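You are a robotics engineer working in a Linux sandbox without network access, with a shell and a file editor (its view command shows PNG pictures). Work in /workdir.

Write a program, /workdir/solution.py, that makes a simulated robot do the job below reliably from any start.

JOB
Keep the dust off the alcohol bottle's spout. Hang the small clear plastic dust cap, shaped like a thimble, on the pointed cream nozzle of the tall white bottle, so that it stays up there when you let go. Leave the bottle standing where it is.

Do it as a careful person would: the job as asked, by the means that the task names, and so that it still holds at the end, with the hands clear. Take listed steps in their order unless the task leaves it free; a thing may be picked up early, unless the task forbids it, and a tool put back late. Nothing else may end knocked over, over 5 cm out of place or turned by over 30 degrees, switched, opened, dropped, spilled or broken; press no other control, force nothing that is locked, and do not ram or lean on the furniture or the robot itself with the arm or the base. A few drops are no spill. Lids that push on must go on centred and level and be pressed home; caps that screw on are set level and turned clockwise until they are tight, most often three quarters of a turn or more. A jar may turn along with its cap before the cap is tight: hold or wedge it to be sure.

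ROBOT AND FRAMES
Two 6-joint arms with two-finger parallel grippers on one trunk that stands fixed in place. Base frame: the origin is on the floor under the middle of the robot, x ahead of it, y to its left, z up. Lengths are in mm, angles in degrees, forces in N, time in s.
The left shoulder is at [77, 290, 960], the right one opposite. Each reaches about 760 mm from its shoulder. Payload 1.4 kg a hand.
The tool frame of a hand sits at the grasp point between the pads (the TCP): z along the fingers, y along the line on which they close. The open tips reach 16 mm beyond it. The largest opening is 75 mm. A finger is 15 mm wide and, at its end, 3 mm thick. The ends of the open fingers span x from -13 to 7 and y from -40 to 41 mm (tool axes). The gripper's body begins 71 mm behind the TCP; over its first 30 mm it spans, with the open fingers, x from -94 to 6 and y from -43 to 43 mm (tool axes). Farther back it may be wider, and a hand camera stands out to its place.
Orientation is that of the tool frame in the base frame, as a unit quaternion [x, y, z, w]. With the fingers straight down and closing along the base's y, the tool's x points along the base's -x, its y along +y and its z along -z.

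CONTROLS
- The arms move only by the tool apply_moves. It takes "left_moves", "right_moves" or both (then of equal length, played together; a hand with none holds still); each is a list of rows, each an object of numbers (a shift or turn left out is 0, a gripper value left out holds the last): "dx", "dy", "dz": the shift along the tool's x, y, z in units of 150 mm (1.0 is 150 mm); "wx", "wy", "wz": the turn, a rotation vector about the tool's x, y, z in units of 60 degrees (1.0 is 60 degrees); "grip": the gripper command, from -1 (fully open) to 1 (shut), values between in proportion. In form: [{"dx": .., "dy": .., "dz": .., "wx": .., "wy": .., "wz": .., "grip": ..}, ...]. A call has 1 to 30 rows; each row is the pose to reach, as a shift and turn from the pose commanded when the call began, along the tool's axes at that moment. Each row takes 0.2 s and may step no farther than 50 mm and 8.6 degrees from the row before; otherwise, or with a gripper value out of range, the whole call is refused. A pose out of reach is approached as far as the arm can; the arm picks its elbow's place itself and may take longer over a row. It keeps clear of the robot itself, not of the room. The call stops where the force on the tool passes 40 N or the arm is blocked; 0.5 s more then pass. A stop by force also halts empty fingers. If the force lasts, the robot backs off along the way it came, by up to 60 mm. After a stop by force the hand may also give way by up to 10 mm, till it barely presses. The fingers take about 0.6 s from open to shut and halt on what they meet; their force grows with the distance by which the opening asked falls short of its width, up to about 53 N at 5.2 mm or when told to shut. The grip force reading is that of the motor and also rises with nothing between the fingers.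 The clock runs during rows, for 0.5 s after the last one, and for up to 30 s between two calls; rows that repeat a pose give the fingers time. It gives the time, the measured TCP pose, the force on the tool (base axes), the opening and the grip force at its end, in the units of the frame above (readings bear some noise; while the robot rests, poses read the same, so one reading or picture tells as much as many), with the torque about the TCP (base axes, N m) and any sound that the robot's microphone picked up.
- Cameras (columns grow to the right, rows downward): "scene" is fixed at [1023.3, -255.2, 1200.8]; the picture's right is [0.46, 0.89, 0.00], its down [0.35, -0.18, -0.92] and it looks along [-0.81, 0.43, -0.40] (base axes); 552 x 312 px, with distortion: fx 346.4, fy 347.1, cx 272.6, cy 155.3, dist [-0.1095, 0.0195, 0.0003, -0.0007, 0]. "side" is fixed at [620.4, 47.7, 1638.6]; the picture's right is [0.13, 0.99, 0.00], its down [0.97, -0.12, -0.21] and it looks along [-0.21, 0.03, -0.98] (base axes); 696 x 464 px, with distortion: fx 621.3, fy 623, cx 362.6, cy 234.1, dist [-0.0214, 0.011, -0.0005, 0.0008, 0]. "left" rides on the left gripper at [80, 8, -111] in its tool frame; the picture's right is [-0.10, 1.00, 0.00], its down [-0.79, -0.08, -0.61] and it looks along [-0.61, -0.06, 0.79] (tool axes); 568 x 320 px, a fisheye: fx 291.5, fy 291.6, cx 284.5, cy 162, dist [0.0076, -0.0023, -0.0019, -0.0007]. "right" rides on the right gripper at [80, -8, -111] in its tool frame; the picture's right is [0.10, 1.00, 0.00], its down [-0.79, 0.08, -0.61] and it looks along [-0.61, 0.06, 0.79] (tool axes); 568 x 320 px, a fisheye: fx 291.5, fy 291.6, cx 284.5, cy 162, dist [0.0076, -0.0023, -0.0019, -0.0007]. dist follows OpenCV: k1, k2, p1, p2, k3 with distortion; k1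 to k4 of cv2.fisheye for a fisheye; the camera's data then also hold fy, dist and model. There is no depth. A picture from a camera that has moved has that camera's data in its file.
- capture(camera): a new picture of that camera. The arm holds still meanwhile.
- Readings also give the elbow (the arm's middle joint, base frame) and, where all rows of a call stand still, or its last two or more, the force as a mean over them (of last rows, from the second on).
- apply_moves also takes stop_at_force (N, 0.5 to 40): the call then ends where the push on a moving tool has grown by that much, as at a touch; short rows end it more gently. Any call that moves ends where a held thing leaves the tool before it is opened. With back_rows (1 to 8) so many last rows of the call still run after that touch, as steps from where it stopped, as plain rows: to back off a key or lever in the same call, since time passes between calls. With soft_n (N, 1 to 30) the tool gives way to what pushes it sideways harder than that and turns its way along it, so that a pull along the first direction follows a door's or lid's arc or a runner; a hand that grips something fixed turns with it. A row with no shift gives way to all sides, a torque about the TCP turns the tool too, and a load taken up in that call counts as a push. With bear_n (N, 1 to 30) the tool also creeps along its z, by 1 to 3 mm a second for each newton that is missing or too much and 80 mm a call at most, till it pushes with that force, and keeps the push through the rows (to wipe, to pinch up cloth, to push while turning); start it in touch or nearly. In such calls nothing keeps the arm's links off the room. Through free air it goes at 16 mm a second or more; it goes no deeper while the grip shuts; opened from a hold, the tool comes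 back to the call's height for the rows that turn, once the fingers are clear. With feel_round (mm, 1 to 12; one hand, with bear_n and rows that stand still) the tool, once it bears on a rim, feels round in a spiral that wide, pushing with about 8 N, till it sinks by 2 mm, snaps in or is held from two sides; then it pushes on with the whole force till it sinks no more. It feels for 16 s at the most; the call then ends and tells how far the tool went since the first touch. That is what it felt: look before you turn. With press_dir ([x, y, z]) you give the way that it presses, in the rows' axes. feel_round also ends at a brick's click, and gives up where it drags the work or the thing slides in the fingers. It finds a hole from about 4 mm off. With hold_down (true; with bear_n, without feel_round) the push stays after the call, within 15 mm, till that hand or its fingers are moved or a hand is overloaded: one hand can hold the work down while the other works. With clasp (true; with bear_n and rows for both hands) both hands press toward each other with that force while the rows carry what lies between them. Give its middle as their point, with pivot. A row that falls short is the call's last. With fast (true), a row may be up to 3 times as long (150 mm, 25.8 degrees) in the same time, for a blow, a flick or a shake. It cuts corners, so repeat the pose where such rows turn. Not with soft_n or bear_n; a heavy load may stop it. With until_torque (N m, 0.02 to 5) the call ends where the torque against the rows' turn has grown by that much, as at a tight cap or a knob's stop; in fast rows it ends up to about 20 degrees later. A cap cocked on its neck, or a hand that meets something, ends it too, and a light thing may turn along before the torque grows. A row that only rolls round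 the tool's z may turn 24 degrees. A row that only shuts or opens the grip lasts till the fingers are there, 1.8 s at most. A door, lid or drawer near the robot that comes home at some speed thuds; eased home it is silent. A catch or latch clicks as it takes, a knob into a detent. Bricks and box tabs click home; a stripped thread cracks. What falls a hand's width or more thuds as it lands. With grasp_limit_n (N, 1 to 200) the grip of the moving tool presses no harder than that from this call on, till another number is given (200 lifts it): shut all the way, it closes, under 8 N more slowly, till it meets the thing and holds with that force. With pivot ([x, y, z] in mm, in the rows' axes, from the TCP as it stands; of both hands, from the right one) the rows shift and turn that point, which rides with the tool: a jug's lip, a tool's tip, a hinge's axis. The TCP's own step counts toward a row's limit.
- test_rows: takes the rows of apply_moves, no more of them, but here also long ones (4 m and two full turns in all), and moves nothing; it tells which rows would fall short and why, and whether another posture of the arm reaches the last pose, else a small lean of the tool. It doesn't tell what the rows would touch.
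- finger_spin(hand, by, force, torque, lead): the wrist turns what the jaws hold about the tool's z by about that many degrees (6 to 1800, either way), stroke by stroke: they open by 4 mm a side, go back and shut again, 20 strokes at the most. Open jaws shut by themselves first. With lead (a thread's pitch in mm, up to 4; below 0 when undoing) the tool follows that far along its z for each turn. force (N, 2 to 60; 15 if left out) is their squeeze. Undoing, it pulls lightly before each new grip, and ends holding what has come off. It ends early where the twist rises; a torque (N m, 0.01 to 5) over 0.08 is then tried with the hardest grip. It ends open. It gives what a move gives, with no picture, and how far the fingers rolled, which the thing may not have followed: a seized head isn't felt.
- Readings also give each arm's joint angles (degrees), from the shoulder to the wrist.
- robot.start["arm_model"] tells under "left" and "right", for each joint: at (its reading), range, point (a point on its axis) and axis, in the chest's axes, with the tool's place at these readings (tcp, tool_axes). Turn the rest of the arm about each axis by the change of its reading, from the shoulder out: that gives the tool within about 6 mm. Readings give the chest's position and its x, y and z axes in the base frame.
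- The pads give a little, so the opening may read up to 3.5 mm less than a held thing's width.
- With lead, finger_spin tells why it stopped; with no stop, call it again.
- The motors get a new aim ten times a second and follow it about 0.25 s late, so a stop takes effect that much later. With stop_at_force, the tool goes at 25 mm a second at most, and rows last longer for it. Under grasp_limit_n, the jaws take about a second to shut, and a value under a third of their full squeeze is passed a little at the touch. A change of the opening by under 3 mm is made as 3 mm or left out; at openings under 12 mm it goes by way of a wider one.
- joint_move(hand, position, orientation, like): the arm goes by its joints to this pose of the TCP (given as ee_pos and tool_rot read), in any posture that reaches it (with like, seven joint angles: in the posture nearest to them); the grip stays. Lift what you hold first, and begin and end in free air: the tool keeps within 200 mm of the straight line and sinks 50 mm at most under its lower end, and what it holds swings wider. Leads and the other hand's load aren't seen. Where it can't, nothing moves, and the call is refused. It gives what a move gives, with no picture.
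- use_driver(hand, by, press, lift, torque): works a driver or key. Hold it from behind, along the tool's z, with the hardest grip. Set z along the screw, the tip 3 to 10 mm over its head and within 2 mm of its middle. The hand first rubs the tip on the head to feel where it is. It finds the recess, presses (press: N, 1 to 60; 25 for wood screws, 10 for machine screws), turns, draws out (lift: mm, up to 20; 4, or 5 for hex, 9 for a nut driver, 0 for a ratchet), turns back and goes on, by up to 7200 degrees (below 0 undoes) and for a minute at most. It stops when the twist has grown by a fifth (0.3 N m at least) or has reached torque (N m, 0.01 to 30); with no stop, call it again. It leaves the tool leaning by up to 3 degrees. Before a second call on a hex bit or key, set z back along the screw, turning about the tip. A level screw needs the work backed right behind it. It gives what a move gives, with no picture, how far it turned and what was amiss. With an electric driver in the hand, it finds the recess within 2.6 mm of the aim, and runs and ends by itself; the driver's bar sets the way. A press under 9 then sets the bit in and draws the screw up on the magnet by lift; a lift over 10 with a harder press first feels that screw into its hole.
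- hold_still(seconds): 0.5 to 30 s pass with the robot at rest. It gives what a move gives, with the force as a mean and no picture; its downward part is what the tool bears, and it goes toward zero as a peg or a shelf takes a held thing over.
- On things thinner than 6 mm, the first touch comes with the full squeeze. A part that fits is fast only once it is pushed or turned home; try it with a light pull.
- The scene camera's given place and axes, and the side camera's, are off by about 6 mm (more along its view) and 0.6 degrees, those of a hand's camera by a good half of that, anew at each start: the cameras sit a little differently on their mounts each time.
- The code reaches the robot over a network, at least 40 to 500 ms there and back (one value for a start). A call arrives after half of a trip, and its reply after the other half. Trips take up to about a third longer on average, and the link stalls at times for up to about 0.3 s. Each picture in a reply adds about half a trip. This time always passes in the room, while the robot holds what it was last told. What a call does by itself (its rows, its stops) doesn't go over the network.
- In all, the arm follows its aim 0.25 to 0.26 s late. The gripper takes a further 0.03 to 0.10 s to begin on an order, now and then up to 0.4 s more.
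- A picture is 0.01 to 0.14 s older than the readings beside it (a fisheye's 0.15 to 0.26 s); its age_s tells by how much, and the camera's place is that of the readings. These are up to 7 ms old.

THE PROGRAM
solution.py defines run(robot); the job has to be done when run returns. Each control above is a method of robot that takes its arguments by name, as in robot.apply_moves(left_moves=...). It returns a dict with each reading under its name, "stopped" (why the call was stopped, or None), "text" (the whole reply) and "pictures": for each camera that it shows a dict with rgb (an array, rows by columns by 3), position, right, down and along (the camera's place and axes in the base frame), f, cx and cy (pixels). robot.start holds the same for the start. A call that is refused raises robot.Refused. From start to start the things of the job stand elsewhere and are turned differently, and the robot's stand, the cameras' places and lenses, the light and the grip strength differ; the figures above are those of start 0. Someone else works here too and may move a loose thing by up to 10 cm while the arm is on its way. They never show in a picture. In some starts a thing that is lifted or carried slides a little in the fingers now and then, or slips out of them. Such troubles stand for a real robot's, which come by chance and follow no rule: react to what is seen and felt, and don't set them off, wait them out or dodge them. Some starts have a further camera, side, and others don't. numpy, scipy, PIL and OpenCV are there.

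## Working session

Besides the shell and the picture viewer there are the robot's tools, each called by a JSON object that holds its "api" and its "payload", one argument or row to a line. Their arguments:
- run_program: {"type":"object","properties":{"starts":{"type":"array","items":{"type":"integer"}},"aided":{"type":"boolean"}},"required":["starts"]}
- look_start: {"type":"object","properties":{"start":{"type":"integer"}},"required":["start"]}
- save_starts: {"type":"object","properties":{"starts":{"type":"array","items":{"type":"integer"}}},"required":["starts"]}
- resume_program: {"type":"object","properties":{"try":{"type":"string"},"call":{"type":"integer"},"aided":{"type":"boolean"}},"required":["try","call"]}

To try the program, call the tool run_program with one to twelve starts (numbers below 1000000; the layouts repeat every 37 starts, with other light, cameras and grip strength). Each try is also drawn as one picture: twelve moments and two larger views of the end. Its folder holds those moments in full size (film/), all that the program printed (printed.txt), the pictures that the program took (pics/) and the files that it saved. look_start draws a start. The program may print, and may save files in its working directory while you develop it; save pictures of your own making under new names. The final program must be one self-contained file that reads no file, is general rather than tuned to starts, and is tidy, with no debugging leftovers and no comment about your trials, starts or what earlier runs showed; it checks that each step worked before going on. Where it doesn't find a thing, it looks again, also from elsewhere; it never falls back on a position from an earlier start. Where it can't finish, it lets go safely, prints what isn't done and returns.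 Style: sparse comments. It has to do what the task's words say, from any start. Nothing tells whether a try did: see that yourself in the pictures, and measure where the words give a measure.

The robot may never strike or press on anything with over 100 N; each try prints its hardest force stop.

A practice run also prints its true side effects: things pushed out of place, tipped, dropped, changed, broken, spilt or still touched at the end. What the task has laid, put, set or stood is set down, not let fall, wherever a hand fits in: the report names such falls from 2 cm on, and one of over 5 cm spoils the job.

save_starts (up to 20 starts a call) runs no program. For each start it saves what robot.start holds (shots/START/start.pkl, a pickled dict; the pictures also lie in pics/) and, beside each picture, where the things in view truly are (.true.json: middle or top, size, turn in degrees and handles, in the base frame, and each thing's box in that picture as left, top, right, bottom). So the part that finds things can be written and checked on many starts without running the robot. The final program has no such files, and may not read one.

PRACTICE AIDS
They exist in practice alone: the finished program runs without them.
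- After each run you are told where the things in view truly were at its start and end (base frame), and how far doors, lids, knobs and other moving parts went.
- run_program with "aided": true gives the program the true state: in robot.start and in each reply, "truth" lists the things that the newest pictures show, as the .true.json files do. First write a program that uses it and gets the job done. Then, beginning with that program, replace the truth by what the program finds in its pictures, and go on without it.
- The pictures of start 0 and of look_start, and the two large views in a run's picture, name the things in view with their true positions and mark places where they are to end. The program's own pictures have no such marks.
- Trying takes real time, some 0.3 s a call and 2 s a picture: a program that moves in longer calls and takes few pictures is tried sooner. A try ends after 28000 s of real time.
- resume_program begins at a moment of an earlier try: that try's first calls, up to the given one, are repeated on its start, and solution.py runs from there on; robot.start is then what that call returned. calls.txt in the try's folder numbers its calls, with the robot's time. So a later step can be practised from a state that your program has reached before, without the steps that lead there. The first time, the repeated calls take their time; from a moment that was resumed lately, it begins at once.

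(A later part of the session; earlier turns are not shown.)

```bash
cd /workdir && ls && wc -l src/*.py && for s in 345679 600011 123457; do echo == $s; cat runs/027_start$s/trace.txt | head -150; done
```

```text
an1.py
build.sh
cam.py
capset.pkl
crop2.py
crops.py
dev.py
dirset.pkl
exp1.py
exp2.py
exp3.py
exp4.py
exp5.py
exp6.py
exp7.py
finger.pkl
hand2.py
kin.py
mont.py
pics
reach.py
rows.pkl
runs
sh2.py
sh3.py
shots
show.py
sol_v1.py
solution.py
src
src_v1
start0
summ.py
t_app.py
t_arm.py
t_cal.py
t_cal2.py
t_cal3.py
t_col.py
t_col2.py
t_col3.py
t_col4.py
t_col5.py
t_dep.py
t_dir.py
t_dir2.py
t_far.py
t_flip.py
t_gap.py
t_h3.py
t_hb.py
t_held.py
t_hung.py
t_hung2.py
t_in.py
t_lab.py
t_look.py
t_map.py
t_marg.py
t_near.py
t_near2.py
t_new.py
t_plan.py
t_prof.py
t_rel.py
t_scale.py
t_set.py
t_shape.py
t_tips.py
t_tips2.py
t_tips3.py
t_tips4.py
t_tips5.py
t_way.py
t_way2.py
t_way3.py
tab.py
view
   14 src/00_head.py
   86 src/10_arm.py
   89 src/20_hand.py
  124 src/30_view.py
   64 src/35_fit.py
  156 src/40_find.py
  145 src/50_plan.py
  372 src/60_job.py
   71 src/90_dev.py
   30 src/91_mat.py
   15 src/92_probe.py
   24 src/93_turn.py
   18 src/94_drop.py
   45 src/95_moved.py
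    1 src/96_mode.py
    7 src/97_scene.py
 1261 total
== 345679
    0  [0 right] [267.6, -452.5, 1009.6] 75.1 T cap ([537.0, -70.0, 761.0], 89, -90.0) bot [561.0, 116.0, 868.0]
    0  mount_error = [ 1.8 -0.  -2.6]
    0  [1 left] [252.8, 102.1, 1011.4] 75.1 T cap ([537.0, -70.0, 761.0], 89, -90.0) bot [561.0, 116.0, 868.0]
    0  mount_error = [ 2.4 -0.6 -4. ]
    0  [2 scene]   T cap ([537.0, -70.0, 761.0], 89, -90.0) bot [561.0, 116.0, 868.0]
    9  [3 right] [305.9, -129.7, 998.0] 47.9 T cap ([537.0, -70.0, 761.0], 89, -90.0) bot [561.0, 116.0, 868.0]
   17  [4 left] [341.8, 198.8, 1000.0] 47.9 T cap ([537.0, -70.0, 761.0], 89, -90.0) bot [561.0, 116.0, 868.0]
   17  bottle_in = [558.7 116.3 862. ]
   17  find_cap 
   17    [5 scene]   T cap ([537.0, -70.0, 761.0], 89, -90.0) bot [561.0, 116.0, 868.0]
   17    caps_in = Pose([543.8 -65.6 773.7] [1.0, 0.06, -0.04] 1.58) Pose([627.1 225.1 767.8] [0.97, 0.13, -0.22] 0.78) Pose([529.3 406.8 765.4] [-0.95, -0.32, -0.01] 0.70)
   17    inspect 
   24      [6 left] [460.7, -38.2, 880.7] 47.9 T cap ([537.0, -70.0, 761.0], 89, -90.0) bot [561.0, 116.0, 868.0]
   24      bottle_in = [549.  114.6 862. ]
   24        caps_in = Pose([524.6 -68.8 766.7] [1.0, 0.04, 0.02] 1.58) Pose([503.  -58.1 771.1] [-0.52, 0.85, 0.05] 0.75) Pose([570.6 114.1 754.9] [0.86, 0.48, -0.2] 0.63)
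   24      cap_near = Pose([524.6 -68.8 766.7] [1.0, 0.04, 0.02] 1.58)
   24    inspect = True
   24  [7 scene]   T cap ([537.0, -70.0, 761.0], 89, -90.0) bot [561.0, 116.0, 868.0]
   24  pick 
   40    [8 scene]   T cap ([537.0, -70.0, 761.0], 89, -90.0) bot [561.0, 116.0, 868.0]
   40    [9 right] [480.1, -68.5, 826.6] 47.9 T cap ([537.0, -70.0, 761.0], 89, -90.0) bot [561.0, 116.0, 868.0]
   40      caps_in = Pose([535.5 -53.6 773.2] [0.93, 0.17, -0.32] 1.44) Pose([557.3 -46.8 781.5] [-0.15, 0.99, -0.09] 0.46) Pose([588.3 -57.1 743.7] [0.9, 0.43, 0.02] 0.41)
   40    cap_near = Pose([535.5 -53.6 773.2] [0.93, 0.17, -0.32] 1.44)
   40  [10 scene]   T cap ([537.0, -70.0, 761.0], 89, -90.0) bot [561.0, 116.0, 868.0]
   40  pick 
   47    [11 scene]   T cap ([537.0, -70.0, 761.0], 89, -90.0) bot [561.0, 116.0, 868.0]
   47    [12 right] [485.8, -62.7, 821.2] 47.9 T cap ([537.0, -70.0, 761.0], 89, -90.0) bot [561.0, 116.0, 868.0]
   47      caps_in = Pose([534.6 -54.4 773.9] [0.93, 0.22, -0.31] 1.50) Pose([556.8 -58.4 782. ] [0.94, 0.13, -0.31] 0.89) Pose([568.3 -40.6 752.7] [0.99, -0.01, 0.11] 0.66)
   47    cap_near = Pose([534.6 -54.4 773.9] [0.93, 0.22, -0.31] 1.50)
   57      [13 right] [512.9, -59.3, 805.3] 47.9 T cap ([537.0, -70.0, 761.0], 89, -90.0) bot [561.0, 116.0, 868.0]
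   57    track = Pose([541.6 -60.3 782. ] [0.91, 0.16, -0.39] 0.75) 0.008385982136010446
   61      [14 right] [533.4, -61.4, 791.4] 47.9 T cap ([537.0, -70.0, 761.0], 89, -90.0) bot [561.0, 116.0, 868.0]
   61    track = Pose([543.8 -60.7 778.9] [0.92, 0.16, -0.35] 0.71) 0.0669254657412476
   65      [15 right] [535.3, -62.0, 788.6] 47.9 T cap ([537.0, -70.0, 761.0], 89, -90.0) bot [561.0, 116.0, 868.0]
   65    track = Pose([545.4 -59.6 778. ] [0.92, 0.17, -0.36] 0.71) 0.08569254625350911
   69    grip 20.7 Pose([-2.2  0.  14.6] [-0.54, 0.0, 0.84] 0.00)
   71    grip 20.7 Pose([-2.2  0.  14.6] [-0.54, 0.0, 0.84] 0.00)
   71  [16 right] [508.4, -66.3, 835.6] 20.7 T cap ([510.0, -81.0, 807.0], 89, -80.0) bot [561.0, 116.0, 868.0]
   71  see_held = Pose([519.4 -66.4 826.2] [0.92, 0.16, -0.37] 0.52)
   71  set_down Plan(0.96 right [513.1 -89.2 780.5] h-75 t-33)
   77    [17 scene]   T cap ([512.0, -85.0, 842.0], 152, -179.0) bot [561.0, 116.0, 868.0]
   90    let_go at [516.  -88.2 777.6] aim [513.1 -89.2 760.5]
   95  [18 scene]   T cap ([516.0, -93.0, 767.0], 180, 180.0) bot [561.0, 116.0, 868.0]
   95  pick 
  102    [19 scene]   T cap ([516.0, -93.0, 767.0], 180, 180.0) bot [561.0, 116.0, 868.0]
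  102    [20 right] [477.5, -99.9, 836.6] 47.6 T cap ([516.0, -93.0, 767.0], 180, 180.0) bot [561.0, 116.0, 868.0]
  102      caps_in = Pose([512.3 -85.1 788.6] [0.1, 0.02, -0.99] 1.53) Pose([621.9 -28.6 750.4] [0.46, -0.89, 0.03] 1.12) Pose([537.7 -66.4 779.5] [0.45, -0.89, 0.04] 0.76)
  102    cap_near = Pose([512.3 -85.1 788.6] [0.1, 0.02, -0.99] 1.53)
  108      [21 right] [490.4, -94.3, 819.9] 47.6 T cap ([516.0, -93.0, 767.0], 180, 180.0) bot [561.0, 116.0, 868.0]
  108    track = Pose([512.1 -85.4 787.4] [0.13, 0.04, -0.99] 0.97) 0.03297146098800731
  112      [22 right] [504.9, -87.9, 795.9] 47.6 T cap ([516.0, -93.0, 767.0], 180, 180.0) bot [561.0, 116.0, 868.0]
  112    track = Pose([511.  -85.1 785.7] [0.09, 0.01, -1.0] 0.84) 0.08705675214641567
  117    grip 20.4 Pose([ 3.6  0.  11.6] [0.71, -0.0, 0.7] 0.00)
  118    grip 20.4 Pose([ 3.6  0.  11.6] [0.71, -0.0, 0.7] 0.00)
  118  [23 right] [472.3, -102.0, 848.3] 20.4 T cap ([483.0, -109.0, 818.0], 180, 180.0) bot [561.0, 116.0, 868.0]
  118  see_held = Pose([478.7 -99.8 837. ] [0.09, 0.03, -1.0] 0.77)
  118  hang 
  122      [24 scene]   T cap ([491.0, 74.0, 933.0], 178, -166.0) bot [561.0, 116.0, 868.0]
  122      [25 right] [479.6, 85.0, 963.4] 20.4 T cap ([491.0, 74.0, 933.0], 178, -166.0) bot [561.0, 116.0, 868.0]
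  122    face_nozzle = view Pose([557.8 132.1 891.2] [-0.02, -0.03, 1.0] 0.78)
  122    see_held = Pose([484.8  88.4 951.7] [0.04, 0.03, -1.0] 0.74)
  135    [26 right] [536.0, 114.3, 959.4] 20.4 T cap ([545.0, 103.0, 927.0], 174, -166.0) bot [561.0, 116.0, 868.0]
  135    see_held = Pose([541.2 117.2 946.8] [0.03, 0.02, -1.0] 0.74)
  135    see_nozzle = Pose([560.7 131.6 887.5] [-0.06, -0.03, 1.0] 0.82) tint -0.047 flank 0.005
  137    !! right hand out of reach, approached as far as the arm can: row 3 (row 3: the arm is stretched; short by 5.0 mm and 0.0 degrees)
  139    !! stopped in row 10 (right hand): the force on the tool passed its limit at 40 N (the readings are from after the stop); the commanded pose is now the measured one
  139    TROUBLE the right hand stopped: stopped in row 10 (right hand): the force on the tool passed its limit at 40 N (the readings are from after the stop); the commanded pose is now the measured one
  139  recover 
  141  [27 right] [517.6, 97.9, 943.0] 20.4 T cap ([533.0, 93.0, 937.0], 171, -166.0) bot [561.0, 116.0, 868.0]
  141  see_held = Pose([521.8 100.5 931.5] [-0.06, -0.05, -1.0] 0.71)
  141  hang 
  144      [28 scene]   T cap ([499.0, 92.0, 924.0], 177, -164.0) bot [561.0, 116.0, 868.0]
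  144      [29 right] [486.3, 102.9, 957.0] 20.4 T cap ([499.0, 92.0, 924.0], 177, -164.0) bot [561.0, 116.0, 868.0]
  144    face_nozzle = view Pose([555.4 131.7 891.9] [-0.02, -0.01, 1.0] 0.90)
  144    see_held = Pose([491.5 107.  944.6] [0.08, 0.06, -0.99] 0.76)
  156    [30 right] [534.1, 113.6, 974.6] 20.4 T cap ([546.0, 105.0, 941.0], 179, -164.0) bot [561.0, 116.0, 868.0]
  156    see_held = Pose([539.8 117.6 962.3] [0.1, 0.08, -0.99] 0.84)
  156    TROUBLE lost sight of the nozzle
  156  recover 
  156  [31 right] [534.1, 113.6, 974.6] 20.4 T cap ([546.0, 105.0, 941.0], 179, -164.0) bot [561.0, 116.0, 868.0]
  156  see_held = Pose([539.9 117.6 962.3] [0.1, 0.08, -0.99] 0.84)
  156  hang 
  159      [32 scene]   T cap ([494.0, 88.0, 924.0], 178, -164.0) bot [561.0, 116.0, 868.0]
  159      [33 right] [480.7, 99.0, 957.1] 20.4 T cap ([493.0, 88.0, 924.0], 178, -164.0) bot [561.0, 116.0, 868.0]
  159    face_nozzle = view Pose([556.6 132.  892.2] [-0.04, -0.02, 1.0] 0.90)
  159    see_held = Pose([486.5 102.7 945.3] [0.08, 0.06, -0.99] 0.77)
  172    [34 right] [534.4, 113.5, 973.0] 20.4 T cap ([546.0, 104.0, 940.0], 179, -164.0) bot [561.0, 116.0, 868.0]
  172    see_held = Pose([540.3 117.3 960.8] [0.1, 0.08, -0.99] 0.85)
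  172    TROUBLE lost sight of the nozzle
  172  recover 
  172  [35 right] [534.4, 113.5, 973.0] 20.4 T cap ([546.0, 104.0, 940.0], 179, -164.0) bot [561.0, 116.0, 868.0]
  172  see_held = Pose([540.3 117.3 960.7] [0.1, 0.08, -0.99] 0.85)
  172  hang 
  174      [36 scene]   T cap ([495.0, 90.0, 924.0], 175, -164.0) bot [561.0, 116.0, 868.0]
  174      [37 right] [481.8, 100.1, 958.1] 20.4 T cap ([495.0, 90.0, 924.0], 175, -164.0) bot [561.0, 116.0, 868.0]
  174    face_nozzle = view Pose([556.5 131.9 892. ] [-0.04, -0.03, 1.0] 0.92)
  174    see_held = Pose([487.4 103.9 945.3] [0.08, 0.07, -0.99] 0.76)
  187    [38 right] [534.1, 113.5, 973.5] 20.4 T cap ([545.0, 105.0, 940.0], 176, -165.0) bot [561.0, 116.0, 868.0]
  187    see_held = Pose([539.9 117.4 961.3] [0.1, 0.08, -0.99] 0.85)
  187    TROUBLE lost sight of the nozzle
  187  recover 
  187  [39 right] [534.1, 113.5, 973.5] 20.4 T cap ([545.0, 105.0, 940.0], 176, -165.0) bot [561.0, 116.0, 868.0]
  187  see_held = Pose([539.9 117.4 961.4] [0.1, 0.08, -0.99] 0.85)
  187  hang 
  190      [40 scene]   T cap ([496.0, 90.0, 925.0], 175, -164.0) bot [561.0, 116.0, 868.0]
  190      [41 right] [482.7, 101.0, 958.9] 20.4 T cap ([496.0, 90.0, 925.0], 175, -164.0) bot [561.0, 116.0, 868.0]
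  190    face_nozzle = view Pose([555.8 131.6 892.5] [-0.04, -0.03, 1.0] 0.92)
  190    see_held = Pose([488.3 104.8 946.3] [0.08, 0.07, -0.99] 0.78)
  203    [42 right] [533.6, 112.7, 971.9] 20.4 T cap ([545.0, 104.0, 938.0], 172, -165.0) bot [561.0, 116.0, 868.0]
  203    see_held = Pose([539.2 116.7 959.3] [0.09, 0.08, -0.99] 0.78)
  203    see_nozzle = Pose([561.1 132.2 888. ] [-0.06, -0.03, 1.0] 0.61) tint -0.049 flank 0.006
  214    [43 right] [554.2, 125.0, 957.2] 20.4 T cap ([565.0, 116.0, 924.0], 169, -165.0) bot [561.0, 116.0, 868.0]
  214    see_held = Pose([559.7 129.5 947.3] [0.09, 0.07, -0.99] 0.81)
  214    see_nozzle = Pose([561.2 133.  889.9] [-0.06, -0.04, 1.0] 0.59) tint -0.068 flank 0.004
  216    [44 right] [555.4, 127.5, 936.7] 20.4 T cap ([566.0, 117.0, 901.0], 168, -165.0) bot [561.0, 116.0, 868.0]
  216    see_held = Pose([561.7 130.8 924. ] [0.09, 0.07, -0.99] 0.67)
  216    see_nozzle = Pose([558.1 129.9 886.5] [-0.08, -0.05, 1.0] 0.79) tint -0.040 flank 0.088
  219    [45 right] [557.3, 129.8, 916.8] 20.4 T cap ([569.0, 119.0, 881.0], 169, -165.0) bot [565.0, 117.0, 869.0]
  219    see_held = Pose([562.9 133.9 903.9] [0.09, 0.08, -0.99] 0.63)
  219    see_nozzle = Pose([559.2 131.3 885.2] [-0.03, -0.03, 1.0] 0.76) tint 0.054 flank -0.111
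  219    let_go at [557.3 129.8 916.8] aim [555.  126.4 910.8]
  224  is_hung 
  226      [46 scene]   T cap ([561.0, 116.0, 879.0], 180, 177.0) bot [561.0, 116.0, 868.0]
  226      [47 right] [482.8, 101.8, 957.0] 48.3 T cap ([561.0, 116.0, 879.0], 180, 177.0) bot [561.0, 116.0, 868.0]
  226    face_nozzle = view Pose([555.6 131.3 892.5] [-0.06, -0.04, 1.0] 0.83)
  226    see_nozzle = Pose([555.6 131.3 892.5] [-0.06, -0.04, 1.0] 0.83) tint 0.049 flank 0.115
  226  is_hung = True
== 600011
    0  [0 right] [298.1, -144.1, 1010.7] 75.1 T cap ([587.0, -120.0, 761.0], 89, -90.0) bot [656.0, 68.0, 868.0]
    0  mount_error = [-4.5  1.   0.1]
    0  [1 left] [260.3, 85.7, 1011.1] 75.1 T cap ([587.0, -120.0, 761.0], 89, -90.0) bot [656.0, 68.0, 868.0]
    0  mount_error = [ 0.9 -1.7 -0.4]
    0  [2 scene]   T cap ([587.0, -120.0, 761.0], 89, -90.0) bot [656.0, 68.0, 868.0]
    8  [3 right] [306.0, -127.7, 1000.3] 47.9 T cap ([587.0, -120.0, 761.0], 89, -90.0) bot [656.0, 68.0, 868.0]
   16  [4 left] [341.5, 197.3, 998.8] 47.9 T cap ([587.0, -120.0, 761.0], 89, -90.0) bot [656.0, 68.0, 868.0]
   22  [5 right] [358.2, -275.1, 999.5] 47.9 T cap ([587.0, -120.0, 761.0], 89, -90.0) bot [656.0, 68.0, 868.0]
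   29  [6 left] [273.0, 88.0, 998.7] 47.9 T cap ([587.0, -120.0, 761.0], 89, -90.0) bot [656.0, 68.0, 868.0]
   29  bottle_in = [640.   67.7 862. ]
   29  bottle_in = [676.   48.4 862. ]
   29  bottle_in = [628.4  43.4 862. ]
   29  bottle_in = [687.9  40.  862. ]
   29  find_cap 
   29    [7 scene]   T cap ([587.0, -120.0, 761.0], 89, -90.0) bot [656.0, 68.0, 868.0]
   29    caps_in = Pose([590.2 -99.9 772. ] [1.0, -0.02, 0.0] 1.55) Pose([ 687.3 -292.1  763.6] [-0.93, 0.34, 0.17] 0.73) Pose([ 662.4 -120.5  763.3] [0.69, -0.68, 0.22] 0.73)
   29    inspect 
   40      [8 left] [537.0, -82.6, 849.3] 47.9 T cap ([587.0, -120.0, 761.0], 89, -90.0) bot [656.0, 68.0, 868.0]
   40        caps_in = Pose([ 581.6 -122.2  775.6] [1.0, -0.03, 0.08] 1.64) Pose([ 612.9 -158.8  746. ] [-0.98, 0.22, 0.02] 1.27) Pose([ 606.7 -137.6  762.9] [0.93, -0.32, -0.18] 0.99)
   40      cap_near = Pose([ 581.6 -122.2  775.6] [1.0, -0.03, 0.08] 1.64)
   40    inspect = True
   40  [9 scene]   T cap ([587.0, -120.0, 761.0], 89, -90.0) bot [656.0, 68.0, 868.0]
   40  pick 
   58    [10 scene]   T cap ([587.0, -120.0, 761.0], 89, -90.0) bot [656.0, 68.0, 868.0]
   58    [11 right] [536.5, -119.8, 828.4] 47.9 T cap ([587.0, -120.0, 761.0], 89, -90.0) bot [656.0, 68.0, 868.0]
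   58      caps_in = Pose([ 583.5 -123.1  750.6] [1.0, -0.02, -0.05] 0.96) Pose([701.  -64.5 742.9] [-0.18, 0.98, 0.02] 0.73) Pose([ 608.8 -125.3  772.2] [-0.01, -1.0, 0.08] 0.65)
   58    TROUBLE the cap is not where it was
   58  recover 
   64  find_cap 
   69    [12 scene]   T cap ([587.0, -120.0, 761.0], 89, -90.0) bot [656.0, 68.0, 868.0]
   69    caps_in = Pose([ 589.7 -100.4  771.6] [1.0, -0.02, 0.0] 1.50) Pose([ 690.2 -287.2  766.4] [-0.92, 0.35, 0.15] 0.73) Pose([ 663.6 -119.   764.6] [0.7, -0.69, 0.2] 0.72)
   69    inspect 
   76      [13 right] [556.2, -122.5, 862.0] 47.9 T cap ([587.0, -120.0, 761.0], 89, -90.0) bot [656.0, 68.0, 868.0]
   76        caps_in = Pose([ 577.7 -125.2  762.6] [1.0, -0.02, -0.01] 1.10) Pose([ 683.3 -104.5  779.9] [-0.06, 0.03, -1.0] 0.62) Pose([ 632.8 -111.9  780.9] [0.26, -0.96, 0.03] 0.61)
   76    inspect = False
   85    [14 right] [306.9, -128.2, 1000.3] 47.9 T cap ([587.0, -120.0, 761.0], 89, -90.0) bot [656.0, 68.0, 868.0]
   85    caps_in = Pose([ 551.9 -139.8  764.5] [1.0, -0.02, 0.02] 0.93) Pose([761.7  30.7 768.4] [0.2, -0.96, -0.21] 0.78) Pose([ 781.7 -168.8  765.9] [-0.08, 1.0, 0.0] 0.69)
   94    [15 left] [342.4, 198.5, 999.0] 47.9 T cap ([587.0, -120.0, 761.0], 89, -90.0) bot [656.0, 68.0, 868.0]
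   94    caps_in = Pose([ 566.6 -110.3  779.9] [1.0, -0.07, 0.07] 1.41) Pose([777.8 166.8 780.3] [0.06, 0.99, -0.09] 0.89) Pose([561.4 142.  757.6] [-0.07, -0.96, 0.28] 0.78)
< truncated lines 265-298 >
...0.0) bot [656.0, 68.0, 868.0]
  177    caps_in = Pose([590.6 -99.3 772.4] [1.0, -0.03, 0.0] 1.53) Pose([ 688.5 -289.7  765.1] [-0.92, 0.36, 0.16] 0.74) Pose([ 664.6 -117.4  765.8] [0.7, -0.68, 0.21] 0.72)
  177    inspect 
  185      [28 left] [537.0, -82.8, 852.1] 47.9 T cap ([587.0, -120.0, 761.0], 89, -90.0) bot [656.0, 68.0, 868.0]
  185        caps_in = Pose([ 580.4 -124.3  775.5] [1.0, -0.03, 0.08] 1.62) Pose([708.5 -27.6 756.6] [-0.11, -0.99, 0.06] 0.70) Pose([625.1 -24.6 767.5] [-0.04, -1.0, 0.05] 0.64)
  185      cap_near = Pose([ 580.4 -124.3  775.5] [1.0, -0.03, 0.08] 1.62)
  185    inspect = True
  185  [29 scene]   T cap ([587.0, -120.0, 761.0], 89, -90.0) bot [656.0, 68.0, 868.0]
  185  pick 
  202    [30 scene]   T cap ([587.0, -120.0, 761.0], 89, -90.0) bot [656.0, 68.0, 868.0]
  202    [31 right] [537.2, -120.4, 827.3] 47.9 T cap ([587.0, -120.0, 761.0], 89, -90.0) bot [656.0, 68.0, 868.0]
  202      caps_in = Pose([ 583.3 -123.3  750.9] [1.0, -0.02, -0.04] 0.96) Pose([ 614.2 -112.   770.4] [-0.1, 0.99, 0.07] 0.72) Pose([694.6 -65.5 744.7] [-0.17, 0.99, 0.03] 0.62)
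  202    TROUBLE the cap is not where it was
  202  recover 
  209  find_cap 
  213    [32 scene]   T cap ([587.0, -120.0, 761.0], 89, -90.0) bot [656.0, 68.0, 868.0]
  213    caps_in = Pose([ 589.8 -100.3  771.7] [1.0, -0.03, 0.0] 1.53) Pose([ 688.1 -290.6  764.4] [-0.92, 0.37, 0.16] 0.73) Pose([ 663.5 -119.   764.7] [0.7, -0.69, 0.21] 0.72)
  213    inspect 
  222      [33 left] [536.8, -82.6, 850.3] 47.9 T cap ([587.0, -120.0, 761.0], 89, -90.0) bot [656.0, 68.0, 868.0]
  222        caps_in = Pose([ 579.7 -122.9  772.7] [1.0, -0.03, 0.08] 1.61) Pose([709.9 -26.4 752.6] [-0.08, -1.0, 0.05] 0.72) Pose([654.6 -24.7 758.8] [-0.03, -1.0, 0.03] 0.61)
  222      cap_near = Pose([ 579.7 -122.9  772.7] [1.0, -0.03, 0.08] 1.61)
  222    inspect = True
  222  [34 scene]   T cap ([587.0, -120.0, 761.0], 89, -90.0) bot [656.0, 68.0, 868.0]
  222  pick 
  239    [35 scene]   T cap ([587.0, -120.0, 761.0], 89, -90.0) bot [656.0, 68.0, 868.0]
  239    [36 right] [534.1, -119.6, 826.9] 47.9 T cap ([587.0, -120.0, 761.0], 89, -90.0) bot [656.0, 68.0, 868.0]
  239      caps_in = Pose([ 581.5 -122.6  751.1] [1.0, -0.02, -0.05] 0.94) Pose([ 611.6 -111.9  770.3] [-0.11, 0.99, 0.03] 0.65) Pose([690.3 -99.9 746.8] [-0.15, 0.99, 0.08] 0.60)
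  239    TROUBLE the cap is not where it was
  239  recover 
  246  find_cap 
  251    [37 scene]   T cap ([587.0, -120.0, 761.0], 89, -90.0) bot [656.0, 68.0, 868.0]
  251    caps_in = Pose([ 588.8 -101.4  770.9] [1.0, -0.02, -0.0] 1.53) Pose([ 687.6 -291.   764.5] [-0.92, 0.36, 0.16] 0.74) Pose([ 662.2 -121.1  763.1] [0.7, -0.69, 0.2] 0.72)
  251    inspect 
  260      [38 left] [537.4, -82.5, 852.6] 47.9 T cap ([587.0, -120.0, 761.0], 89, -90.0) bot [656.0, 68.0, 868.0]
  260        caps_in = Pose([ 581.1 -124.   775.1] [1.0, -0.03, 0.07] 1.61) Pose([710.9 -27.2 755.4] [-0.08, -1.0, 0.05] 0.72)
  260      cap_near = Pose([ 581.1 -124.   775.1] [1.0, -0.03, 0.07] 1.61)
  260    inspect = True
  260  [39 scene]   T cap ([587.0, -120.0, 761.0], 89, -90.0) bot [656.0, 68.0, 868.0]
  260  pick 
  276    [40 scene]   T cap ([587.0, -120.0, 761.0], 89, -90.0) bot [656.0, 68.0, 868.0]
  276    [41 right] [535.4, -121.2, 826.6] 47.9 T cap ([587.0, -120.0, 761.0], 89, -90.0) bot [656.0, 68.0, 868.0]
  276      caps_in = Pose([ 580.3 -122.5  752.6] [1.0, -0.02, -0.02] 1.13) Pose([ 607.8 -112.4  771.5] [-0.1, 0.99, 0.07] 0.64) Pose([ 610.  -125.4  779.6] [-0.05, -1.0, -0.08] 0.55)
  276    cap_near = Pose([ 580.3 -122.5  752.6] [1.0, -0.02, -0.02] 1.13)
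  287      [42 right] [554.2, -121.9, 781.6] 47.9 T cap ([587.0, -120.0, 761.0], 89, -90.0) bot [656.0, 68.0, 868.0]
  287    track = Pose([ 583.3 -122.   751.7] [1.0, -0.01, 0.0] 0.99) 0.175632084988669
  292      [43 right] [573.7, -121.4, 759.3] 47.9 T cap ([587.0, -120.0, 761.0], 89, -90.0) bot [656.0, 68.0, 868.0]
  292    track = Pose([ 583.6 -121.6  752.3] [1.0, -0.01, -0.02] 0.87) -0.025229250818095003
  296    grip 20.4 Pose([-1.8 -0.  12. ] [-0.68, 0.0, 0.73] 0.00)
  298    grip 20.4 Pose([-1.8 -0.  12. ] [-0.68, 0.0, 0.73] 0.00)
  298  [44 right] [538.3, -123.0, 807.9] 20.4 T cap ([553.0, -123.0, 810.0], 88, -89.0) bot [656.0, 68.0, 868.0]
  298  see_held = Pose([ 548.4 -124.   801.7] [1.0, -0.01, -0.02] 0.70)
  298  set_down Plan(0.97 right [ 540.9 -150.1  777.7] h-90 t-38)
  304    [45 scene]   T cap ([540.0, -145.0, 833.0], 173, -178.0) bot [656.0, 68.0, 868.0]
  314    let_go at [ 543.7 -149.1  782.5] aim [ 540.9 -150.1  765.7]
  319  [46 scene]  
  319  pick 
  332    [47 scene]  
  332    [48 left] [512.7, -115.5, 838.4] 47.9
  332      caps_in = Pose([ 537.6 -151.9  779.4] [0.05, -0.01, -1.0] 1.74) Pose([ 620.1 -246.1  748.5] [-0.77, -0.64, -0.05] 1.19) Pose([591.4 -34.2 754.1] [1.0, -0.06, -0.01] 0.50)
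  332    cap_near = Pose([ 537.6 -151.9  779.4] [0.05, -0.01, -1.0] 1.74)
  339      [49 left] [521.9, -138.2, 812.0] 47.9
  339    track = Pose([ 538.1 -152.4  778.9] [0.06, -0.01, -1.0] 1.04) 0.058603432279193915
  343      [50 left] [533.7, -147.8, 786.6] 47.9
  343    track = Pose([ 537.5 -153.2  778.5] [0.05, -0.02, -1.0] 0.98) 0.021153838037261667
  348    grip 20.4 Pose([ 1.6 -0.  10.2] [0.7, -0.0, 0.71] 0.00)
  349    grip 20.4 Pose([ 1.6 -0.  10.2] [0.7, -0.0, 0.71] 0.00)
  349  [51 left] [504.6, -119.5, 830.9] 20.4 T cap ([515.0, -118.0, 811.0], 179, -178.0) bot [656.0, 68.0, 868.0]
  349  see_held = Pose([ 508.8 -123.8  821.3] [0.04, -0.0, -1.0] 0.89)
  349  hang 
  354      [52 scene]   T cap ([590.0, 108.0, 932.0], 177, -157.0) bot [656.0, 68.0, 868.0]
  354      [53 left] [580.8, 110.2, 947.6] 20.4 T cap ([590.0, 108.0, 933.0], 177, -157.0) bot [656.0, 68.0, 868.0]
  354    face_nozzle = view Pose([654.4  66.7 871. ] [0.07, -0.07, 0.99] 0.78)
  354    see_held = Pose([586.6 108.1 939.2] [0.01, -0.0, -1.0] 0.69)
  367    [54 left] [630.8, 75.3, 937.7] 20.4 T cap ([641.0, 75.0, 922.0], 177, -158.0) bot [656.0, 68.0, 868.0]
  367    see_held = Pose([636.7  73.4 929.1] [0.02, -0.01, -1.0] 0.80)
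  367    see_nozzle = Pose([654.1  66.8 871.6] [0.02, -0.04, 1.0] 0.86) tint -0.036 flank 0.016
  378    [55 left] [649.3, 67.9, 932.6] 20.4 T cap ([659.0, 68.0, 917.0], 177, -158.0) bot [656.0, 68.0, 868.0]
  378    see_held = Pose([655.   65.5 923.7] [0.03, -0.01, -1.0] 0.81)
== 123457
    0  [0 right] [267.5, -452.7, 1009.6] 75.0 T cap ([537.0, -70.0, 761.0], 89, -90.0) bot [561.0, 116.0, 868.0]
    0  mount_error = [ 0.7  3.  -3.9]
    0  [1 left] [252.8, 102.1, 1011.4] 75.0 T cap ([537.0, -70.0, 761.0], 89, -90.0) bot [561.0, 116.0, 868.0]
    0  mount_error = [-0.4 -0.3 -1.4]
    0  [2 scene]   T cap ([537.0, -70.0, 761.0], 89, -90.0) bot [561.0, 116.0, 868.0]
    0  bottle_in = [539.6 134.5 862. ]
    0  find_cap 
    0    [3 scene]   T cap ([537.0, -70.0, 761.0], 89, -90.0) bot [561.0, 116.0, 868.0]
    0    caps_in = Pose([555.3 -63.5 781.2] [1.0, 0.01, -0.01] 1.45) Pose([470.2 288.4 762.8] [-0.51, -0.86, 0.0] 0.66) Pose([603.4 240.3 759.1] [-0.16, -0.97, -0.19] 0.65)
    0    inspect 
   12      [4 right] [488.3, -76.1, 886.2] 48.0 T cap ([537.0, -70.0, 761.0], 89, -90.0) bot [561.0, 116.0, 868.0]
   12        caps_in = Pose([541.6 -56.8 782. ] [0.99, -0.01, 0.13] 1.49) Pose([630.1 -36.8 792. ] [0.14, 0.05, -0.99] 0.73) Pose([401.9  32.8 780.6] [0.01, -0.02, -1.0] 0.58)
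   12      cap_near = Pose([541.6 -56.8 782. ] [0.99, -0.01, 0.13] 1.49)
   12    inspect = True
   12  [5 scene]   T cap ([537.0, -70.0, 761.0], 89, -90.0) bot [561.0, 116.0, 868.0]
   12  bottle_in = [540.1 134.3 862. ]
   12  pick 
   21    [6 scene]   T cap ([537.0, -70.0, 761.0], 89, -90.0) bot [561.0, 116.0, 868.0]
   21    bottle_in = [540.6 134.  862. ]
   21    [7 right] [493.3, -58.2, 814.3] 48.0 T cap ([537.0, -70.0, 761.0], 89, -90.0) bot [561.0, 116.0, 868.0]
   21      caps_in = Pose([533.9 -52.6 772.5] [0.94, 0.11, -0.33] 1.36) Pose([583.8 -52.5 772.4] [0.96, 0.05, -0.28] 0.93) Pose([568.1 -42.5 752. ] [-0.99, 0.14, -0.05] 0.58)
   21    cap_near = Pose([533.9 -52.6 772.5] [0.94, 0.11, -0.33] 1.36)
   21  [8 scene]   T cap ([537.0, -70.0, 761.0], 89, -90.0) bot [561.0, 116.0, 868.0]
   21  bottle_in = [540.  134.4 862. ]
   21  pick 
   27    [9 scene]   T cap ([537.0, -70.0, 761.0], 89, -90.0) bot [561.0, 116.0, 868.0]
   27    bottle_in = [540.2 134.2 862. ]
   27    [10 right] [485.1, -56.6, 815.0] 48.0 T cap ([537.0, -70.0, 761.0], 89, -90.0) bot [561.0, 116.0, 868.0]
   27      caps_in = Pose([529.9 -58.  782.7] [1.0, -0.01, 0.1] 1.38) Pose([564.4 -56.3 779.9] [0.96, 0.16, -0.23] 1.03) Pose([564.1 -41.5 757.2] [0.97, -0.22, -0.01] 0.75)
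   27    cap_near = Pose([529.9 -58.  782.7] [1.0, -0.01, 0.1] 1.38)
   37      [11 right] [503.0, -58.0, 811.7] 48.0 T cap ([537.0, -70.0, 761.0], 89, -90.0) bot [561.0, 116.0, 868.0]
   37    track = Pose([530.  -56.8 781. ] [0.99, -0.02, 0.14] 0.93) 0.08204745210363615
   41      [12 right] [519.6, -58.5, 788.6] 48.0 T cap ([537.0, -70.0, 761.0], 89, -90.0) bot [561.0, 116.0, 868.0]
   41    track = Pose([531.6 -58.4 778.8] [0.99, -0.01, 0.14] 0.88) 0.051092009863178356
   45    grip 20.5 Pose([ 0.4 -0.  15.5] [-0.72, -0.0, 0.69] 0.00)
   46    grip 20.5 Pose([ 0.4 -0.  15.5] [-0.72, -0.0, 0.69] 0.00)
   46  [13 right] [482.1, -57.8, 838.2] 20.5 T cap ([500.0, -72.0, 809.0], 89, -90.0) bot [561.0, 116.0, 868.0]
   46  see_held = Pose([494.1 -58.3 828.4] [0.99, 0.02, 0.14] 0.53)
   46  set_down Plan(0.96 right [483.2 -64.2 779. ] h-75 t-38)
   52    [14 scene]   T cap ([484.0, -57.0, 833.0], 173, -176.0) bot [561.0, 116.0, 868.0]
   52    bottle_in = [540.1 134.2 862. ]
   61    let_go at [484.7 -62.8 781.3] aim [483.2 -64.2 767. ]
   65  [15 scene]   T cap ([486.0, -60.0, 767.0], 180, -176.0) bot [561.0, 116.0, 868.0]
   65  bottle_in = [539.8 134.4 862. ]
   65  pick 
   72    [16 scene]   T cap ([486.0, -60.0, 767.0], 180, -176.0) bot [561.0, 116.0, 868.0]
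   72    bottle_in = [539.7 134.4 862. ]
   72    [17 right] [447.9, -74.1, 835.5] 48.1 T cap ([486.0, -60.0, 767.0], 180, -176.0) bot [561.0, 116.0, 868.0]
   72      caps_in = Pose([481.1 -50.3 789.5] [0.09, 0.04, -1.0] 1.67) Pose([585.7  19.6 751.3] [-0.58, 0.82, -0.02] 1.12) Pose([524.  -25.2 760.7] [-0.85, -0.5, -0.13] 0.86)
   72    cap_near = Pose([481.1 -50.3 789.5] [0.09, 0.04, -1.0] 1.67)
   78      [18 right] [460.7, -61.9, 819.8] 48.1 T cap ([486.0, -60.0, 767.0], 180, -176.0) bot [561.0, 116.0, 868.0]
   78    track = Pose([479.7 -49.6 788.8] [0.09, 0.03, -1.0] 1.01) 0.05732531861381188
   82      [19 right] [475.3, -52.5, 799.1] 48.1 T cap ([486.0, -60.0, 767.0], 180, -176.0) bot [561.0, 116.0, 868.0]
   82    track = Pose([478.7 -50.5 786.6] [0.09, 0.04, -1.0] 1.00) 0.06566070769387455
   86      [20 right] [473.9, -53.4, 796.9] 48.1 T cap ([486.0, -60.0, 767.0], 180, -176.0) bot [561.0, 116.0, 868.0]
   86    track = Pose([478.7 -50.4 786.3] [0.09, 0.04, -0.99] 0.98) 0.0632140682130538
   90    grip 20.4 Pose([ 4.4  0.  11.2] [0.69, 0.0, 0.72] 0.00)
   92    grip 20.3 Pose([ 4.4  0.  11.2] [0.69, 0.0, 0.72] 0.00)
   92  [21 right] [440.1, -72.2, 846.2] 20.3 T cap ([452.0, -79.0, 815.0], 176, -175.0) bot [561.0, 116.0, 868.0]
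   92  see_held = Pose([445.  -69.7 834.6] [0.09, 0.04, -1.0] 0.67)
   92  hang 
   96      [22 scene]   T cap ([479.0, 91.0, 930.0], 175, -164.0) bot [561.0, 116.0, 868.0]
   96      bottle_in = [540.  134.3 862. ]
   96      [23 right] [465.8, 102.1, 961.4] 20.3 T cap ([479.0, 91.0, 930.0], 175, -164.0) bot [561.0, 116.0, 868.0]
   96    face_nozzle = view Pose([558.4 136.  890.1] [-0.03, -0.04, 1.0] 0.81)
   96    see_held = Pose([470.2 105.2 949.8] [0.06, 0.05, -1.0] 0.67)
  108    [24 right] [535.4, 117.3, 959.2] 20.3 T cap ([544.0, 107.0, 926.0], 174, -164.0) bot [561.0, 116.0, 868.0]
  108    see_held = Pose([539.5 120.4 947.3] [0.05, 0.05, -1.0] 0.69)
  108    see_nozzle = Pose([562.2 134.1 885.6] [-0.06, -0.04, 1.0] 0.80) tint -0.030 flank 0.001
  110    !! right hand out of reach, approached as far as the arm can: row 3 (row 3: the arm is stretched; short by 7.0 mm and 0.0 degrees)
  110    !! right hand out of reach, approached as far as the arm can: row 1 (row 1: the arm is stretched; short by 8.0 mm and 0.0 degrees)
  111    !! right hand out of reach, approached as far as the arm can: row 1 (row 1: the arm is stretched; short by 10.0 mm and 0.0 degrees)
  111    TROUBLE the right hand does not get to its place
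  111  recover 
  112    !! right hand out of reach, approached as far as the arm can: row 2 (row 2: the arm is stretched; short by 7.0 mm and 0.0 degrees)
  112  [25 right] [547.1, 124.6, 937.7] 20.3 T cap ([549.0, 110.0, 907.0], 173, -164.0) bot [561.0, 116.0, 868.0]
  112  see_held = Pose([550.6 127.5 925.1] [0.02, 0.02, -1.0] 0.63)
  112  hang 
  115      [26 scene]   T cap ([505.0, 100.0, 916.0], 177, -165.0) bot [561.0, 116.0, 868.0]
  115      bottle_in = [539.9 134.4 862. ]
  115      [27 right] [491.2, 109.9, 950.3] 20.3 T cap ([504.0, 99.0, 915.0], 177, -165.0) bot [561.0, 116.0, 868.0]
  115    face_nozzle = view Pose([554.7 132.6 891.4] [-0.02, -0.03, 1.0] 0.89)
  115    see_held = Pose([495.4 113.6 937. ] [0.1, 0.08, -0.99] 0.69)
  127    [28 right] [534.9, 114.3, 960.2] 20.3 T cap ([547.0, 106.0, 926.0], 178, -165.0) bot [561.0, 116.0, 868.0]
  127    see_held = Pose([538.9 118.6 948.3] [0.11, 0.09, -0.99] 0.70)
  127    see_nozzle = Pose([559.9 133.6 887.3] [-0.05, -0.04, 1.0] 0.73) tint -0.052 flank 0.004
  131    [29 right] [554.4, 127.9, 951.8] 20.3 T cap ([565.0, 119.0, 918.0], 178, -165.0) bot [561.0, 116.0, 868.0]
  131    see_held = Pose([558.9 131.8 940.1] [0.11, 0.09, -0.99] 0.75)
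  131    see_nozzle = Pose([560.8 134.4 885.5] [-0.05, -0.04, 1.0] 0.63) tint -0.034 flank 0.001
  134    [30 right] [553.5, 127.2, 920.3] 20.3 T cap ([565.0, 118.0, 885.0], 174, -165.0) bot [561.0, 116.0, 868.0]
  134    see_held = Pose([557.8 130.9 908.5] [0.09, 0.08, -0.99] 0.75)
  134    see_nozzle = Pose([558.9 132.9 884.8] [-0.03, -0.03, 1.0] 0.74) tint 0.050 flank -0.038
  135    [31 right] [554.2, 127.8, 915.0] 20.3 T cap ([565.0, 119.0, 880.0], 174, -165.0) bot [563.0, 117.0, 869.0]
  135    see_held = Pose([558.5 131.6 902.7] [0.1, 0.08, -0.99] 0.54)
  135    see_nozzle = Pose([558.7 131.6 886. ] [-0.0, -0.0, 1.0] 0.75) tint 0.062 flank -0.082
  135    let_go at [554.2 127.8 915. ] aim [554.4 127.9 922.4]
  139  is_hung 
  141      [32 scene]   T cap ([562.0, 116.0, 879.0], 180, -164.0) bot [561.0, 116.0, 868.0]
  141      bottle_in = [539.5 134.5 862. ]
  141      [33 right] [481.6, 102.8, 949.7] 48.4 T cap ([562.0, 116.0, 879.0], 180, -164.0) bot [561.0, 116.0, 868.0]
  141    face_nozzle = view Pose([555.3 133.1 891.7] [-0.05, -0.05, 1.0] 0.86)
  141    see_nozzle = Pose([555.3 133.1 891.7] [-0.05, -0.05, 1.0] 0.86) tint 0.055 flank 0.108
  141  is_hung = True
```

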